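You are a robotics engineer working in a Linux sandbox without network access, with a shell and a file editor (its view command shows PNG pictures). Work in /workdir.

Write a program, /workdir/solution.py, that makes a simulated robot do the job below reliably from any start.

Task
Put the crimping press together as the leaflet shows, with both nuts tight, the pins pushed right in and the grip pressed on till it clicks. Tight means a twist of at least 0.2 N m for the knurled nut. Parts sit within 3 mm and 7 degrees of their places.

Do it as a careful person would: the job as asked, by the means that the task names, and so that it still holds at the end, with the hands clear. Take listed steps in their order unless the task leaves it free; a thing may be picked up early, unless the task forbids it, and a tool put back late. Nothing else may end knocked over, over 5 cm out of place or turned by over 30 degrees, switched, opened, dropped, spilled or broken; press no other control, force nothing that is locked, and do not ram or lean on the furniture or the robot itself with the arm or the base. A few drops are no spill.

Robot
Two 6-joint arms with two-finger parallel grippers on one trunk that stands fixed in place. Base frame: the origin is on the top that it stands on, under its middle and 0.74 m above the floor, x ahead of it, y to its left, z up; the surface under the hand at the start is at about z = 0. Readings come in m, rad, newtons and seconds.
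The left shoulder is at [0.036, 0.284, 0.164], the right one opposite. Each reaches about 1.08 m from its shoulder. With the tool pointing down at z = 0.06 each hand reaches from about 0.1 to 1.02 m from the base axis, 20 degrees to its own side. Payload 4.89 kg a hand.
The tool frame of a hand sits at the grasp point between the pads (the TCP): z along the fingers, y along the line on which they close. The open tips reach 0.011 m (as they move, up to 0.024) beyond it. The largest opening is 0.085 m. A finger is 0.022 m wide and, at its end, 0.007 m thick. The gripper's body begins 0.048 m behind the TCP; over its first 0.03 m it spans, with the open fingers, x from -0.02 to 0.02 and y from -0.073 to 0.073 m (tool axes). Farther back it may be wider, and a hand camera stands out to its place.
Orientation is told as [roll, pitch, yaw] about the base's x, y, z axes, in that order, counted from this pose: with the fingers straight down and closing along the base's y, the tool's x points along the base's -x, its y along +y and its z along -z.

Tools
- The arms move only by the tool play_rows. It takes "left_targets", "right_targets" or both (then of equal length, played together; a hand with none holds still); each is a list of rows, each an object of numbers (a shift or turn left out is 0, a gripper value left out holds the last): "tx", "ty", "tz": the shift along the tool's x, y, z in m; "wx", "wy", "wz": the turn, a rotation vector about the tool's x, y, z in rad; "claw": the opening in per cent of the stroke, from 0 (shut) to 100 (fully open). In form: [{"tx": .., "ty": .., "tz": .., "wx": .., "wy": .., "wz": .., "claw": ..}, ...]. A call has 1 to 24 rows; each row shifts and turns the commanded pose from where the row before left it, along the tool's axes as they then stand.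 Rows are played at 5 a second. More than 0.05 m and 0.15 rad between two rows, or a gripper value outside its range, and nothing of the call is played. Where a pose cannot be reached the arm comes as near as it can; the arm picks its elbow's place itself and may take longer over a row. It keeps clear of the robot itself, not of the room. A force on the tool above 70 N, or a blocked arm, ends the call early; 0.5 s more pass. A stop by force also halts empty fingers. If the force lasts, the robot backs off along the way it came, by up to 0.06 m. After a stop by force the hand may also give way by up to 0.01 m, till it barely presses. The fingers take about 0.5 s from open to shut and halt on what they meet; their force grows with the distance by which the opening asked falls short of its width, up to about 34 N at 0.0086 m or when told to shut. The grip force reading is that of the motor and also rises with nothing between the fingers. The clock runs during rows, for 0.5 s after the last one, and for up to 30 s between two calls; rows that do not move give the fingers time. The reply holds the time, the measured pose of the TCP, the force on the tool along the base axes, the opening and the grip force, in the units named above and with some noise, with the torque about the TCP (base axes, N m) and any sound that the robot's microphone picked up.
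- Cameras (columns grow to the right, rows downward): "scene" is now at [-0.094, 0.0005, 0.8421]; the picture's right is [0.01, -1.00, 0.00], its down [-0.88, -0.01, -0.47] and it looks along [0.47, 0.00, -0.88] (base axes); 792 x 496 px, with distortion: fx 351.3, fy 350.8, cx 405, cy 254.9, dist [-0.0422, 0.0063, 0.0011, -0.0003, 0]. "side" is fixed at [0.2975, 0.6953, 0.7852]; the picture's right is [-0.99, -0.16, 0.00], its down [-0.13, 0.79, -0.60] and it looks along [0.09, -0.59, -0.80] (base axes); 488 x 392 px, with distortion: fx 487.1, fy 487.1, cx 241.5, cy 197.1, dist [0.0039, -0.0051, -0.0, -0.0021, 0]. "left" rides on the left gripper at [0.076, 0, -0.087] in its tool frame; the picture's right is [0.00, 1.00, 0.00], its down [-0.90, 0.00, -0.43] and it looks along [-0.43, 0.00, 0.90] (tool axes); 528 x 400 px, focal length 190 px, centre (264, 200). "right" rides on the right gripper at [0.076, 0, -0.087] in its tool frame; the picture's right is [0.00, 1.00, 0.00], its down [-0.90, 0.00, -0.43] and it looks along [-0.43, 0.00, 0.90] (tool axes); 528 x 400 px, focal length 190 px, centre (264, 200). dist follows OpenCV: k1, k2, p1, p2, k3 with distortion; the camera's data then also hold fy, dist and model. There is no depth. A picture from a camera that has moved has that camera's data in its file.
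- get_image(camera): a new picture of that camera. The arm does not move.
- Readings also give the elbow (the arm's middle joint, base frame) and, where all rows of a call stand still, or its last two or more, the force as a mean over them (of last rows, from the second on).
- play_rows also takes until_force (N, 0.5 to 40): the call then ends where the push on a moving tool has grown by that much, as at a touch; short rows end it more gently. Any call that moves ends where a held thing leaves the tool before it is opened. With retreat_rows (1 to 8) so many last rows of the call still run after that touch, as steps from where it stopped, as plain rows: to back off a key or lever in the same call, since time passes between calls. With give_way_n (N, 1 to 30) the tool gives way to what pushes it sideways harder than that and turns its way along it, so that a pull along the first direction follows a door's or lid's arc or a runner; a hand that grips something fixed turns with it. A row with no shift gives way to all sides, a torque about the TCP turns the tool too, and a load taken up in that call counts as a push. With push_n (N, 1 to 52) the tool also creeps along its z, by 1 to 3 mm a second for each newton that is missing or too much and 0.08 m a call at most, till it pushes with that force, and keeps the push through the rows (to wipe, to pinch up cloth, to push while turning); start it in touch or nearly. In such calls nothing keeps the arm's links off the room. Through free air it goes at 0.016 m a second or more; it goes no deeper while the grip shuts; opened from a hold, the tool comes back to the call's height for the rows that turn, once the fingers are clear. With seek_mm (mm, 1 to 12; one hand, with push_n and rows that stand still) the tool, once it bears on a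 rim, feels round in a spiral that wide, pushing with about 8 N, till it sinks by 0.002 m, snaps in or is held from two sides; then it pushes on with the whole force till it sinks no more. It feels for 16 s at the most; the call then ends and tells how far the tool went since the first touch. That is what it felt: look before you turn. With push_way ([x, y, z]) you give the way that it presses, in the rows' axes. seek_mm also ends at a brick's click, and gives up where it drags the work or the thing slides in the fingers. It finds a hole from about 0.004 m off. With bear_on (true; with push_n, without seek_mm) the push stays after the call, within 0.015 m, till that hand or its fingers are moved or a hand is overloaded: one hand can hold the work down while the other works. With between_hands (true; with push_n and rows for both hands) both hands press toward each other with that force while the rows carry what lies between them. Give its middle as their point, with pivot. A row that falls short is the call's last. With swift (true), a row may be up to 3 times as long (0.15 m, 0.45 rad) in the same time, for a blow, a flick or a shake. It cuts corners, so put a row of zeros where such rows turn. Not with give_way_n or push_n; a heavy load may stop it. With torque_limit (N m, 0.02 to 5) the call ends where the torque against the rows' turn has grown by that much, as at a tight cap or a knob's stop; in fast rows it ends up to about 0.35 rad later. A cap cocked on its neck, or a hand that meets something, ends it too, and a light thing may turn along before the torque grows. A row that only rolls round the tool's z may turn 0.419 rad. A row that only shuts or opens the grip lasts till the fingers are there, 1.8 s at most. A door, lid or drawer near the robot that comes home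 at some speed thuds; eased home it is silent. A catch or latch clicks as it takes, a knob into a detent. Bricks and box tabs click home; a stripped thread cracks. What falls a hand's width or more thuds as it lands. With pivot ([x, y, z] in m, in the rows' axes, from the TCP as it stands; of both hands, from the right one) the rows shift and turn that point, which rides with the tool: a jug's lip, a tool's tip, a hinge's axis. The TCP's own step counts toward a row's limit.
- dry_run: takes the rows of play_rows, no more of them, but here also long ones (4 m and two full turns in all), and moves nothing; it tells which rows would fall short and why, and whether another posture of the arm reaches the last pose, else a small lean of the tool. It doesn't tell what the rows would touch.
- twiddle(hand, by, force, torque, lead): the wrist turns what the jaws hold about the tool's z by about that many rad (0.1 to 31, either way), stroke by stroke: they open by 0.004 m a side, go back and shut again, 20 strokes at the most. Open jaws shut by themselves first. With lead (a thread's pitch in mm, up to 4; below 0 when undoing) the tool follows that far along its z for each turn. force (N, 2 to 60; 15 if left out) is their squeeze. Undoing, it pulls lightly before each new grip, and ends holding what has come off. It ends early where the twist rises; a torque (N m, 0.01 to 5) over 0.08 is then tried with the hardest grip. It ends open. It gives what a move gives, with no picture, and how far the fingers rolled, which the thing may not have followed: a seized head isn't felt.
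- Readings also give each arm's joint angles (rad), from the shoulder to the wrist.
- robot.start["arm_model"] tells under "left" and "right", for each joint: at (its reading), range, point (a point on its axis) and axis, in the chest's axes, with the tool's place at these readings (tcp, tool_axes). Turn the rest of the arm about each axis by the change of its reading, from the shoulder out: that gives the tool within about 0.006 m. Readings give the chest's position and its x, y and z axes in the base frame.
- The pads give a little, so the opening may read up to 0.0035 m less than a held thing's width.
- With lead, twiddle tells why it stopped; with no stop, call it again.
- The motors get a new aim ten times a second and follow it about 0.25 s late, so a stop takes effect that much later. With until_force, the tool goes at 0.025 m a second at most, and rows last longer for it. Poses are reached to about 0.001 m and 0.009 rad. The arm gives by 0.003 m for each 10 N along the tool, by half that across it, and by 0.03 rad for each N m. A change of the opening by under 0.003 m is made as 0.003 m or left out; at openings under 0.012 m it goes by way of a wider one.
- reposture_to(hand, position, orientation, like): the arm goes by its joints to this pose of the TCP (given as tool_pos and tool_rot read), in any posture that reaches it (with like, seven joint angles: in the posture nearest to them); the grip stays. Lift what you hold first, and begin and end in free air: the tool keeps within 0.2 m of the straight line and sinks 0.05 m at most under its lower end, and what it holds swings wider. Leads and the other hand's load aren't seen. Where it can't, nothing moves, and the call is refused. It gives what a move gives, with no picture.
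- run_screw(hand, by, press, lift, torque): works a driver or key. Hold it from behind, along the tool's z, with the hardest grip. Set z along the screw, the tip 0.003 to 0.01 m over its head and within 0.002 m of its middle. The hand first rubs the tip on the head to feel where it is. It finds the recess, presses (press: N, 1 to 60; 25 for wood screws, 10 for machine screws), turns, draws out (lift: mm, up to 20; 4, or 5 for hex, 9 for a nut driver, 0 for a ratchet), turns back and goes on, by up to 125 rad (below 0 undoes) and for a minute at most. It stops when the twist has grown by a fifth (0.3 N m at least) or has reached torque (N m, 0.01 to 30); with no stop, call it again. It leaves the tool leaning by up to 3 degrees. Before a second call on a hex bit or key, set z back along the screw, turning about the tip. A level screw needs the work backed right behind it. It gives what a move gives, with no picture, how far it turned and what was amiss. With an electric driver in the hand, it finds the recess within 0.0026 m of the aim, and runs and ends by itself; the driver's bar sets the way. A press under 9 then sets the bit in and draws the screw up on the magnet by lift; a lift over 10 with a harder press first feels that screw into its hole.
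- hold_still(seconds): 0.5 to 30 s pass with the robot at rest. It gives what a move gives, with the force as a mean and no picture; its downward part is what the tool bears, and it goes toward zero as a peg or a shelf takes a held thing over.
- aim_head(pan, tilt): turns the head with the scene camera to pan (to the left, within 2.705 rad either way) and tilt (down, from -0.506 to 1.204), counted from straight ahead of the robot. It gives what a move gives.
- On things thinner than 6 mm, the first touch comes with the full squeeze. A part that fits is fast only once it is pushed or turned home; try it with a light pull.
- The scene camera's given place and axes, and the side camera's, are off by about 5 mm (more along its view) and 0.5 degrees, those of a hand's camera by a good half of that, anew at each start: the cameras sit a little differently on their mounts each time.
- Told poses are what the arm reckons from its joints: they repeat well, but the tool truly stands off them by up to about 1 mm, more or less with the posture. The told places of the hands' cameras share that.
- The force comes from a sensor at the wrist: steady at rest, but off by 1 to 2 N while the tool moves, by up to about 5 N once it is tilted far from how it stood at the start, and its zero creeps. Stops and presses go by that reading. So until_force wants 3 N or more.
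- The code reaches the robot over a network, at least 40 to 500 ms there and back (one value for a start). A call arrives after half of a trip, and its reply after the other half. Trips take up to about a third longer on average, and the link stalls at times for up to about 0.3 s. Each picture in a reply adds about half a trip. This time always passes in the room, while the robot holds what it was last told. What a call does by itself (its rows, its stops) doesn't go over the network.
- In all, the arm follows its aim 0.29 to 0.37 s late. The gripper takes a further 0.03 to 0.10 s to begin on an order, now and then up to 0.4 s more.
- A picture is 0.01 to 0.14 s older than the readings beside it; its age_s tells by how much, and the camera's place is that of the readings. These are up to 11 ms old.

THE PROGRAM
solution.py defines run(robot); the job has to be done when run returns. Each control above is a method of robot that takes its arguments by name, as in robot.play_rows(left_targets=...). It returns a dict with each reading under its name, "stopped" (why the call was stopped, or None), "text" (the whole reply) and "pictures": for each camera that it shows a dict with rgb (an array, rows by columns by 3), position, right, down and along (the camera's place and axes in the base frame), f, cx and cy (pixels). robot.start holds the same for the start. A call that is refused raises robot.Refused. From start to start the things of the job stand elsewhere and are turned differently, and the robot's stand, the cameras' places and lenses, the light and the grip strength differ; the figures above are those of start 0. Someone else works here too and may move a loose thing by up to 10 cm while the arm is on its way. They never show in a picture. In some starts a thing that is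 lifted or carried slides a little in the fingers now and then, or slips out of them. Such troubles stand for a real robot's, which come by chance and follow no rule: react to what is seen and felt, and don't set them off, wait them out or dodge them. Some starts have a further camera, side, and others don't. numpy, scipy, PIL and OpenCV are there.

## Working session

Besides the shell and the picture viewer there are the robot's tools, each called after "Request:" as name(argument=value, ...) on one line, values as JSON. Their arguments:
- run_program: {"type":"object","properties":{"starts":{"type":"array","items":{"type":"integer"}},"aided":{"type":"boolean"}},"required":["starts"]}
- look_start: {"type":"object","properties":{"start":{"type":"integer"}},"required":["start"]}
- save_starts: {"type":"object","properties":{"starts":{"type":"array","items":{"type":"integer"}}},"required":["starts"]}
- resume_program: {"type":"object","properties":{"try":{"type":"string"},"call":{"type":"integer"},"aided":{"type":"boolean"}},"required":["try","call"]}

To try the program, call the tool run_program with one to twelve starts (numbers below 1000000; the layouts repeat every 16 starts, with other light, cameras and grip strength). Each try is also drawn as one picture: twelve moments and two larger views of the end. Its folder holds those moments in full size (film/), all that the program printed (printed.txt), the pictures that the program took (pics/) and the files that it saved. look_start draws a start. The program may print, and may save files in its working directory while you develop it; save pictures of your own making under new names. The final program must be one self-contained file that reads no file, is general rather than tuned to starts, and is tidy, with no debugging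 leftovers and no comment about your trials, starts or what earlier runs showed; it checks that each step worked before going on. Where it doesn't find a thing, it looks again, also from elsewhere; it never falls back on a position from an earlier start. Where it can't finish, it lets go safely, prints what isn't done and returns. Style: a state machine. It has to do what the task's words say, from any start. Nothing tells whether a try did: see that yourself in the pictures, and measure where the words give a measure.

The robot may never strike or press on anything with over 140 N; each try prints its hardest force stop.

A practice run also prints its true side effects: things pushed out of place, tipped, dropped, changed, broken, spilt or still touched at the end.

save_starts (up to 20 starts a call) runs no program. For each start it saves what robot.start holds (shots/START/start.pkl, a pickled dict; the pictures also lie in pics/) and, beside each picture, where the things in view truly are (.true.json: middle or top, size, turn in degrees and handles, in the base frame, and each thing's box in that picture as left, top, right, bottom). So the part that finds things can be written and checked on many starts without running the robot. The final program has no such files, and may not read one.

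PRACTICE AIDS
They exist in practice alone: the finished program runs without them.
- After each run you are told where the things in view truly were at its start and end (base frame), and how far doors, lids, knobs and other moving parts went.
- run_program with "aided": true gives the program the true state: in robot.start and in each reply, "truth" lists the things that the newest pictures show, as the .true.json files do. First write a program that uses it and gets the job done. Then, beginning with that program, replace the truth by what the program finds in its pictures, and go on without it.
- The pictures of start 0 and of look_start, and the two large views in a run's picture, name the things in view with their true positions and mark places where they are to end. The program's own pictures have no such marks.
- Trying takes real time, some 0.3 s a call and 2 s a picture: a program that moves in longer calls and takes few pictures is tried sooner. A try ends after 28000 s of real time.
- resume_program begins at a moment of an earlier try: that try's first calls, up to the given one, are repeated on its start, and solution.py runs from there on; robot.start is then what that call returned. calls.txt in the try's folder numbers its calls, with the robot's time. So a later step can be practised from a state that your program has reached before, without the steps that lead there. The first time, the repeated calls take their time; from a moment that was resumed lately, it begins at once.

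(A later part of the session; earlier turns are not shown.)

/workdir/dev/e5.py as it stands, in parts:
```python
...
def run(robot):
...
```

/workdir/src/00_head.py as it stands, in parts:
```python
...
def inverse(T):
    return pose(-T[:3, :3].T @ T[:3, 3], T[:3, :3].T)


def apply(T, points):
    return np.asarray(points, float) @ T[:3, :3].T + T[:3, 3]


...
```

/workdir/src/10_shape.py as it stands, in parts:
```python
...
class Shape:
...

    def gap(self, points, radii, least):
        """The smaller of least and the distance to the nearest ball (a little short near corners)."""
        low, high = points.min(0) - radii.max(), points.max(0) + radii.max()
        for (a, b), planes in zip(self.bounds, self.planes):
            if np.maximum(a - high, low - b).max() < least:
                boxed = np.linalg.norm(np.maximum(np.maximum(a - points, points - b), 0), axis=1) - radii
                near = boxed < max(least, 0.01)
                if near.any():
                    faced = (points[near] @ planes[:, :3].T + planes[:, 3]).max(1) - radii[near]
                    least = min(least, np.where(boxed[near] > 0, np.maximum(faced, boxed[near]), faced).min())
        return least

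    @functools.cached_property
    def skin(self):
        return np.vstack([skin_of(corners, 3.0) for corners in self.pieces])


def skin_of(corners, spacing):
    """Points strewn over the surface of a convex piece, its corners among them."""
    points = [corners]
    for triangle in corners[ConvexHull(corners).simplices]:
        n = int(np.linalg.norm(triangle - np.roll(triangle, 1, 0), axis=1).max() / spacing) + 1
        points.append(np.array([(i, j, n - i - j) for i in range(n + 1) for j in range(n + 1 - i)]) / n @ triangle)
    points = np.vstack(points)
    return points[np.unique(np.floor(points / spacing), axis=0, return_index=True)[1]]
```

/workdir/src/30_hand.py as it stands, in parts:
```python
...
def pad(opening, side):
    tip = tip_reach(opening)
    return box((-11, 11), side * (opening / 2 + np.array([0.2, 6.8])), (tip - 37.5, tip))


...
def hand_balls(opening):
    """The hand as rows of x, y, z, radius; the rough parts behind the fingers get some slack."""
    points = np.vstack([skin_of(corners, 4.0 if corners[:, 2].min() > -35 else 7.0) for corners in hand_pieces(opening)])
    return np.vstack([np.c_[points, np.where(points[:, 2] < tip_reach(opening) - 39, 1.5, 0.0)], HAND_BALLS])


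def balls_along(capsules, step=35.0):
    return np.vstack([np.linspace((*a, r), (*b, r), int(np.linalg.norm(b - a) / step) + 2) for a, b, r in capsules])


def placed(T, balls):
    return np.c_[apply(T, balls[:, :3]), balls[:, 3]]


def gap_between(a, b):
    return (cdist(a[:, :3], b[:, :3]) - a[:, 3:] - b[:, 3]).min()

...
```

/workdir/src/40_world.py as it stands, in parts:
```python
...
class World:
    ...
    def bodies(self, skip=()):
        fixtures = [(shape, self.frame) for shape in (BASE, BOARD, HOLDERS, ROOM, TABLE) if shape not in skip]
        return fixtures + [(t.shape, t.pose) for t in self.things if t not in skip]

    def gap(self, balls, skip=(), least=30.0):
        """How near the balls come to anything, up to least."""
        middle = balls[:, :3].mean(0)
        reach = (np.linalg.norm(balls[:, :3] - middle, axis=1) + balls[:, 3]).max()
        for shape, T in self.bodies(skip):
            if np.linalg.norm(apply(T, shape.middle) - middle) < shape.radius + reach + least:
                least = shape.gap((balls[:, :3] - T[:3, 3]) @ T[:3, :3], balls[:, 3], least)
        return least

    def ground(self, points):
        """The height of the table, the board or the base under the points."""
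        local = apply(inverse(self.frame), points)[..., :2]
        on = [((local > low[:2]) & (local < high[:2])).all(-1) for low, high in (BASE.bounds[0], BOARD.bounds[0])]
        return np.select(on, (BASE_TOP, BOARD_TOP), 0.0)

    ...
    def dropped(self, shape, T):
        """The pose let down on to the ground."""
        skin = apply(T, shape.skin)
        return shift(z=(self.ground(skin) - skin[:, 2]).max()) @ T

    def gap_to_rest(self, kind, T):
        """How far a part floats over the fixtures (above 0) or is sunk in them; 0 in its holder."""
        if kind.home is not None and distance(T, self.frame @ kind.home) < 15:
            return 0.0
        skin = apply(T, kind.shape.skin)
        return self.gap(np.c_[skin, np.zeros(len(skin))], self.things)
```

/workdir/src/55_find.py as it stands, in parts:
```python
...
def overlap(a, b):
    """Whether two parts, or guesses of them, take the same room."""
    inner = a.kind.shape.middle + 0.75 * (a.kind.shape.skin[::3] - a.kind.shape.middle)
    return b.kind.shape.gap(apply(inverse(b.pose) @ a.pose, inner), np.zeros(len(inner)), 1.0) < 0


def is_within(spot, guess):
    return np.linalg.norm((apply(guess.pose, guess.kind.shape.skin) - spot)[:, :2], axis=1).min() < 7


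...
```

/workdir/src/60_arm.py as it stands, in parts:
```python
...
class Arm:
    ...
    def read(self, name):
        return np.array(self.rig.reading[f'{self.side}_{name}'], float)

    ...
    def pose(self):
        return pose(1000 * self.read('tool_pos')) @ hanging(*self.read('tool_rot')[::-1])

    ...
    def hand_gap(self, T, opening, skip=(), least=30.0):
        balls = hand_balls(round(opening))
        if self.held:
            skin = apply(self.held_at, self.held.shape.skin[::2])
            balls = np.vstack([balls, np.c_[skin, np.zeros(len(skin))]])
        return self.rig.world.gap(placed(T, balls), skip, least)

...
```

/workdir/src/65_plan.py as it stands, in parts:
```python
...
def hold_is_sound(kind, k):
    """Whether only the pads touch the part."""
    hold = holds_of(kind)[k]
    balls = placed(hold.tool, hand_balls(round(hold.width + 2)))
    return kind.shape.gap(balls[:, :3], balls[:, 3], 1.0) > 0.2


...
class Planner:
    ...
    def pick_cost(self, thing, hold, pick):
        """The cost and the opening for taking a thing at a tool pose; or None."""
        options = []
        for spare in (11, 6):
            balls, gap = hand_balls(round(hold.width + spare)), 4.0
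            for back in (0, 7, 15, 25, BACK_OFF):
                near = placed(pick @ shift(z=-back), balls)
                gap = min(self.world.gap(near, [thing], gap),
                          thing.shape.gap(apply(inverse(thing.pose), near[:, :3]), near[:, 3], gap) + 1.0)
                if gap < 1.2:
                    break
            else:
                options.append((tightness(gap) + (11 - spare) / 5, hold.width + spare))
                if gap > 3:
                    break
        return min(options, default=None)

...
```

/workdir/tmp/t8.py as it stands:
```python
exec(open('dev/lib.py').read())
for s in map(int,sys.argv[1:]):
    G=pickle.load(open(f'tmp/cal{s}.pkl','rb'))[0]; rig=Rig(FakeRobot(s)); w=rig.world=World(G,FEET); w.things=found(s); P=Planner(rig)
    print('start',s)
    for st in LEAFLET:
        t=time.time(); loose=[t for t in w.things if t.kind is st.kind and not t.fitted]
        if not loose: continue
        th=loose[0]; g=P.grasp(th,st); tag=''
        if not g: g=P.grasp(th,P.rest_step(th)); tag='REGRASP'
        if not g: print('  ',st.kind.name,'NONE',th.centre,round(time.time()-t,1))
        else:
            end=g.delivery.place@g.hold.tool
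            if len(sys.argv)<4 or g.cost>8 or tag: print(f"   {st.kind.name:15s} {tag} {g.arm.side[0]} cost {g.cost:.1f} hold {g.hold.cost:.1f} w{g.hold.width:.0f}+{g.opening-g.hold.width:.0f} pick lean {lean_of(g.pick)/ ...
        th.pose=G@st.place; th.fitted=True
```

```bash
cd /workdir && cat > tmp/prof.py <<'EOF'
import cProfile,pstats,sys
sys.argv=['x']+sys.argv[1:]
src=open(sys.argv[1]).read(); sys.argv=sys.argv[1:]
cProfile.run(src,'/tmp/prof.out')
pstats.Stats('/tmp/prof.out').sort_stats('cumtime').print_stats(22)
EOF
OMP_NUM_THREADS=1 timeout 500 python3 tmp/prof.py tmp/t8.py 5 | tail -32 | cut -c1-150
```

```text
Fri Dec 25 10:04:20 2026    /tmp/prof.out

         9612050 function calls (9595537 primitive calls) in 70.915 seconds

   Ordered by: cumulative time
   List reduced from 2562 to 22 due to restriction <22>

   ncalls  tottime  percall  cumtime  percall filename:lineno(function)
    526/1    0.017    0.000   70.933   70.933 {built-in method builtins.exec}
       17    0.053    0.003   68.971    4.057 /workdir/src/65_plan.py:141(grasp)
    12837    8.169    0.001   56.033    0.004 /workdir/src/40_world.py:31(gap)
       80    0.338    0.004   46.213    0.578 /workdir/src/65_plan.py:73(delivery)
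   124679   11.281    0.000   41.004    0.000 /workdir/src/10_shape.py:85(gap)
  1121871   27.933    0.000   27.933    0.000 {method 'reduce' of 'numpy.ufunc' objects}
      491    0.084    0.000   15.397    0.031 /workdir/src/65_plan.py:99(pick_cost)
   789886    0.828    0.000   14.087    0.000 {method 'max' of 'numpy.ndarray' objects}
   137699    0.203    0.000   10.171    0.000 {method 'min' of 'numpy.ndarray' objects}
     2740    0.080    0.000    8.697    0.003 /workdir/src/65_plan.py:65(arm_cost)
     2740    0.059    0.000    7.684    0.003 /workdir/src/60_arm.py:104(arm_gaps)
   295444    3.570    0.000    3.764    0.000 /workdir/src/00_head.py:51(apply)
     2742    0.054    0.000    3.522    0.001 /workdir/src/60_arm.py:87(body)
     2696    0.358    0.000    2.500    0.001 /workdir/src/30_hand.py:101(links)
      578    0.247    0.000    2.338    0.004 /workdir/src/65_plan.py:116(candidates)
    12940    0.117    0.000    2.216    0.000 /workdir/src/30_hand.py:52(placed)
     8088    0.356    0.000    2.105    0.000 /workdir/src/30_hand.py:48(balls_along)
     5435    0.747    0.000    1.477    0.000 /workdir/src/30_hand.py:74(solve)
```

```bash
cd /workdir && python3 - <<'EOF'
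p='src/10_shape.py'; s=open(p).read()
old=s[s.index("    def gap(self"):s.index("    @functools.cached_property\n    def skin")]
new='''    def gap(self, T, balls, least):
        """The smaller of least and the distance from the shape in pose T to the nearest ball (a little short near corners)."""
        points, radii = T[:3, :3].T @ balls.T[:3] - (T[:3, 3] @ T[:3, :3])[:, None], balls.T[3]
        low, high = (points - radii).min(1), (points + radii).max(1)
        for k in np.nonzero(np.maximum(self.bounds[:, 0] - high, low - self.bounds[:, 1]).max(1) < least)[0]:
            (a, b), planes = self.bounds[k, :, :, None], self.planes[k]
            boxed = np.sqrt((np.maximum(np.maximum(a - points, points - b), 0) ** 2).sum(0)) - radii
            near = boxed < max(least, 0.01)
            if near.any():
                faced = (planes[:, :3] @ points[:, near] + planes[:, 3:]).max(0) - radii[near]
                least = min(least, np.where(boxed[near] > 0, np.maximum(faced, boxed[near]), faced).min())
        return least

'''
s=s.replace(old,new)
s=s.replace('''        return np.vstack([skin_of(corners, 3.0) for corners in self.pieces])
''','''        """The surface, as balls of no size."""
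        return np.pad(np.vstack([skin_of(corners, 3.0) for corners in self.pieces]), ((0, 0), (0, 1)))
''')
s=s.replace('''def skin_of(corners''','''def placed(T, balls):
    """Balls, rows of x, y, z and radius, taken to a pose."""
    return np.vstack([T[:3, :3] @ balls.T[:3] + T[:3, 3:], balls.T[3]]).T


def skin_of(corners''')
open(p,'w').write(s)
p='src/30_hand.py'; s=open(p).read()
s=s.replace('''def placed(T, balls):
    return np.c_[apply(T, balls[:, :3]), balls[:, 3]]


''','')
s=s.replace('''    return np.vstack([np.linspace((*a, r), (*b, r), int(np.linalg.norm(b - a) / step) + 2) for a, b, r in capsules])''',
'''    ends = np.array([[(*a, r), (*b, r)] for a, b, r in capsules])
    counts = (np.linalg.norm(ends[:, 1] - ends[:, 0], axis=1) / step).astype(int) + 1
    return np.vstack([a + np.outer(np.arange(n + 1) / n, b - a) for (a, b), n in zip(ends, counts)])''')
open(p,'w').write(s)
p='src/40_world.py'; s=open(p).read()
old=s[s.index("        middle = balls[:, :3].mean(0)"):s.index("    def ground(")]
new='''        columns = np.ascontiguousarray(balls.T)
        low, high = (columns[:3] - columns[3]).min(1), (columns[:3] + columns[3]).max(1)
        for shape, T in self.bodies(skip):
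            middle = T[:3, :3] @ shape.middle + T[:3, 3]
            if np.maximum(low - middle, middle - high).max() < shape.radius + least:
                least = shape.gap(T, columns.T, least)
        return least

'''
s=s.replace(old,new)
s=s.replace('''        skin = apply(T, shape.skin)
''','''        skin = placed(T, shape.skin)[:, :3]
''')
s=s.replace('''        skin = apply(T, kind.shape.skin)
        return self.gap(np.c_[skin, np.zeros(len(skin))], self.things)''','''        return self.gap(placed(T, kind.shape.skin), self.things)''')
open(p,'w').write(s)
p='src/55_find.py'; s=open(p).read()
s=s.replace('''    inner = a.kind.shape.middle + 0.75 * (a.kind.shape.skin[::3] - a.kind.shape.middle)
    return b.kind.shape.gap(apply(inverse(b.pose) @ a.pose, inner), np.zeros(len(inner)), 1.0) < 0''','''    inner = 0.75 * a.kind.shape.skin[::3] + 0.25 * np.r_[a.kind.shape.middle, 0]
    return b.kind.shape.gap(b.pose, placed(a.pose, inner), 1.0) < 0''')
s=s.replace("np.linalg.norm((apply(guess.pose, guess.kind.shape.skin) - spot)[:, :2], axis=1)","np.linalg.norm(placed(guess.pose, guess.kind.shape.skin)[:, :2] - spot[:2], axis=1)")
open(p,'w').write(s)
p='src/60_arm.py'; s=open(p).read()
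s=s.replace('''            skin = apply(self.held_at, self.held.shape.skin[::2])
            balls = np.vstack([balls, np.c_[skin, np.zeros(len(skin))]])''','''            balls = np.vstack([balls, placed(self.held_at, self.held.shape.skin[::2])])''')
open(p,'w').write(s)
p='src/65_plan.py'; s=open(p).read()
s=s.replace('''    balls = placed(hold.tool, hand_balls(round(hold.width + 2)))
    return kind.shape.gap(balls[:, :3], balls[:, 3], 1.0) > 0.2''','''    return kind.shape.gap(inverse(hold.tool), hand_balls(round(hold.width + 2)), 1.0) > 0.2''')
s=s.replace('''                gap = min(self.world.gap(near, [thing], gap),
                          thing.shape.gap(apply(inverse(thing.pose), near[:, :3]), near[:, 3], gap) + 1.0)''','''                gap = min(self.world.gap(near, [thing], gap), thing.shape.gap(thing.pose, near, gap) + 1.0)''')
open(p,'w').write(s)
EOF
grep -n "skin" src/*.py | grep -v "def \|skin_of"; python3 -c "
exec(open('dev/lib.py').read()); print(len(hand_balls(30)))"; OMP_NUM_THREADS=1 timeout 500 python3 tmp/prof.py tmp/t8.py 5 | cut -c1-150 | head -40
```

```text
src/40_world.py:61:        skin = placed(T, shape.skin)[:, :3]
src/40_world.py:62:        return shift(z=(self.ground(skin) - skin[:, 2]).max()) @ T
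src/40_world.py:68:        return self.gap(placed(T, kind.shape.skin), self.things)
src/55_find.py:67:    inner = 0.75 * a.kind.shape.skin[::3] + 0.25 * np.r_[a.kind.shape.middle, 0]
src/55_find.py:72:    return np.linalg.norm(placed(guess.pose, guess.kind.shape.skin)[:, :2] - spot[:2], axis=1).min() < 7
src/60_arm.py:117:            balls = np.vstack([balls, placed(self.held_at, self.held.shape.skin[::2])])
1656
start 5
   anvil die        l cost 2.2 hold 0.0 w24+11 pick lean 0 yaw -89 | end lean 0 yaw -0 short 0.0 dc 0.3 t 0.4 at [275. 203.  20.]
   die pin          l cost 3.9 hold 1.4 w14+11 pick lean 0 yaw -16 | end lean 0 yaw -0 short 0.0 dc 0.2 t 1.2 at [463. 215.  56.]
   spring seat      l cost 5.3 hold 0.0 w24+11 pick lean 0 yaw -44 | end lean 0 yaw -0 short 54.0 dc 2.8 t 6.0 at [211.   8.  15.]
   spring seat      l cost 4.9 hold 0.0 w24+11 pick lean 0 yaw -15 | end lean 0 yaw -0 short 54.0 dc 2.8 t 2.8 at [424. 300.  15.]
   return spring    l cost 2.8 hold 0.0 w21+11 pick lean 0 yaw -28 | end lean 0 yaw -0 short 17.0 dc 1.1 t 1.6 at [228. 135.  28.]
   return spring    l cost 3.1 hold 0.0 w21+11 pick lean 0 yaw -41 | end lean 0 yaw -0 short 17.0 dc 1.1 t 2.7 at [235.  55.  28.]
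   guide bush       l cost 2.1 hold 0.0 w19+11 pick lean 0 yaw -26 | end lean 0 yaw -0 short 0.0 dc 0.0 t 0.1 at [389. 180.  18.]
   guide bush       l cost 2.5 hold 0.0 w19+11 pick lean 0 yaw -16 | end lean 0 yaw -0 short 0.0 dc 0.0 t 0.1 at [492. 168.  19.]
   ram plate        l cost 4.2 hold 0.6 w30+11 pick lean 10 yaw -49 | end lean 10 yaw -90 short 0.0 dc 1.6 t 1.6 at [300. 403.  17.]
   crimping punch   l cost 2.5 hold 0.0 w18+11 pick lean 10 yaw -63 | end lean 10 yaw -0 short 4 dc 0.7 t 1.2 at [199. 251.  25.]
   thrust cap       r cost 2.0 hold 0.0 w12+11 pick lean 0 yaw 14 | end lean 0 yaw -0 short 0.0 dc 0.0 t 0.2 at [ 271. -272.   24.]
   press head       l cost 4.3 hold 0.0 w31+11 pick lean 0 yaw -90 | end lean 0 yaw -90 short 0.0 dc 1.2 t 0.5 at [450.  35.  28.]
   knurled nut      r cost 1.6 hold 0.0 w25+11 pick lean 0 yaw 34 | end lean 0 yaw -0 short 0.0 dc 0.0 t 0.1 at [ 245. -170.   17.]
   knurled nut      r cost 4.3 hold 1.4 w25+11 pick lean 0 yaw -58 | end lean 0 yaw -0 short 0.0 dc 0.0 t 1.5 at [309. -97.  17.]
   cam lever        r cost 3.8 hold 0.0 w9+11 pick lean 0 yaw 91 | end lean 0 yaw 90 short 0.0 dc 1.2 t 0.5 at [ 436. -197.   45.]
   pivot pin        r cost 3.6 hold 1.4 w18+11 pick lean 0 yaw -1 | end lean 0 yaw -0 short 0.0 dc 0.1 t 1.2 at [ 351. -140.   25.]
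   grip             r cost 4.7 hold 0.6 w17+11 pick lean 8 yaw 46 | end lean 10 yaw 90 short 0.0 dc 1.6 t 0.5 at [ 387. -230.   21.]
Fri Dec 25 10:05:18 2026    /tmp/prof.out

         4600226 function calls (4583714 primitive calls) in 23.954 seconds

   Ordered by: cumulative time
   List reduced from 2561 to 22 due to restriction <22>

   ncalls  tottime  percall  cumtime  percall filename:lineno(function)
    526/1    0.013    0.000   23.968   23.968 {built-in method builtins.exec}
       17    0.049    0.003   21.988    1.293 /workdir/src/65_plan.py:139(grasp)
    12837    3.419    0.000   12.907    0.001 /workdir/src/40_world.py:31(gap)
       80    0.250    0.003   12.720    0.159 /workdir/src/65_plan.py:72(delivery)
    77436    6.135    0.000    8.319    0.000 /workdir/src/10_shape.py:85(gap)
     2740    0.071    0.000    5.993    0.002 /workdir/src/65_plan.py:64(arm_cost)
     2740    0.053    0.000    5.081    0.002 /workdir/src/60_arm.py:104(arm_gaps)
      491    0.058    0.000    3.799    0.008 /workdir/src/65_plan.py:98(pick_cost)
   629034    2.606    0.000    2.606    0.000 {method 'reduce' of 'numpy.ufunc' objects}
     2742    0.046    0.000    2.541    0.001 /workdir/src/60_arm.py:87(body)
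   455791    0.418    0.000    2.266    0.000 {method 'max' of 'numpy.ndarray' objects}
      578    0.223    0.000    2.076    0.004 /workdir/src/65_plan.py:114(candidates)
     2696    0.339    0.000    1.704    0.001 /workdir/src/30_hand.py:99(links)
```

```bash
cd /workdir && ls runs/006_start5 runs/006_start5/pics | head -60; head -12 runs/006_start5/calls.txt | cut -c1-220; cat runs/006_start5/printed.txt | head; df -h /workdir | tail -1; du -sh runs/006_start5; cat runs/003_start2/printed.txt | cut -c1-400 | head -60
```

```text
runs/006_start5:
calls.txt
film
film.png
pics
printed.txt
solution.py
survey.pkl

runs/006_start5/pics:
000_left.json
000_left.png
000_right.json
000_right.png
000_scene.json
000_scene.png
000_side.json
000_side.png
004_left.json
004_left.png
006_left.json
006_left.png
008_left.json
008_left.png
011_left.json
011_left.png
013_left.json
013_left.png
016_left.json
016_left.png
020_right.json
020_right.png
022_right.json
022_right.png
024_right.json
024_right.png
027_right.json
027_right.png
029_right.json
029_right.png
032_right.json
032_right.png
1 4.8 s play_rows
2 6.8 s play_rows
3 7.0 s get_image
4 8.9 s play_rows
5 9.0 s get_image
6 11.3 s play_rows
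7 11.5 s get_image
8 13.6 s play_rows
9 13.7 s get_image
10 17.4 s play_rows
11 17.6 s get_image
12 21.4 s play_rows
clock 41.9 real 60.09226083755493
/dev/vda        252G  1.8G   80G   3% /
17M	runs/006_start5
right err mm [-0.9  0.6  0.7] mrad [ 1. -6. -1.] clock 2.6 []
base_top [ 0.381 -0.065  0.158] [-0.0003 -0.0003  0.0001] None
base_front [ 0.365 -0.065  0.063] [ 0.0031 -0.0005  0.0067] None
base_front2 [ 0.337 -0.065  0.074] [-0.0034 -0.0003  0.0187] None
base_side [0.305 0.009 0.12 ] [-0.0007  0.0002  0.0004] None
post [0.315 0.009 0.121] [ 0.0005  0.0003 -0.0002] None
die_top [0.499 0.214 0.073] [ 0.0009 -0.0001 -0.0002] None
die_a [0.464 0.222 0.07 ] [-0.0002  0.      0.0006] None
die_b [0.415 0.255 0.07 ] [-0.     -0.0004  0.    ] None
spring [0.366 0.175 0.079] [-0.0003 -0.0005 -0.0003] None
seat [0.283 0.22  0.054] [-0.0002  0.0005  0.0006] None
seat_top [0.318 0.179 0.048] [ 0.0016 -0.0011  0.0062] None
bush [0.446 0.059 0.084] [0.0003 0.0004 0.0002] None
punch [0.516 0.253 0.09 ] [-0.      0.0001  0.0001] None
diepin [0.482 0.148 0.1  ] [0.0004 0.0011 0.    ] None
ram_top [0.416 0.292 0.07 ] [-0.0002  0.0014 -0.    ] None
ram_a [0.373 0.297 0.073] [ 0.0003 -0.0002  0.1322] None
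left err mm [ 0.1  0.1 -0.7] mrad [-0.3  2.   0. ] clock 102.4 []
left err mm [-0.2 -0.3  0.9] mrad [-5. -2.  2.] clock 104.6 []
head_top [ 0.554 -0.065  0.1  ] [-0.0001 -0.0009 -0.0002] None
head_a [ 0.474 -0.065  0.065] [-0.0002 -0.0006  0.    ] None
head_b [ 0.452 -0.042  0.113] [-0.0002  0.0009 -0.0001] None
lever_a [ 0.455 -0.28   0.093] [-0.0005  0.0003 -0.0002] None
lever_top [ 0.511 -0.28   0.113] [ 0.     -0.0003 -0.0004] None
pin_a [ 0.356 -0.273  0.081] [0.0003 0.0035 0.0472] stopped in row 7 (right hand): the force on the tool passed its limit at 116 N (the readings are from after the stop); the commanded pose is now the measured one
pin_top [ 0.426 -0.24   0.068] [-0.0004  0.0001 -0.0009] None
grip_top [ 0.411 -0.335  0.063] [ 0.0016 -0.0012  0.0001] None
grip_a [ 0.328 -0.376  0.07 ] [-0.0004  0.     -0.0002] None
grip_b [ 0.294 -0.342  0.07 ] [-0.0005 -0.0003 -0.0006] None
nut [ 0.328 -0.314  0.066] [0.0003 0.0006 0.0438] None
cap [ 0.125 -0.36   0.049] [0.0277 0.0064 0.1796] None
right err mm [-0.3 -0.6 -0.4] mrad [ 2.5 -1.8  0.5] clock 188.2 []
```

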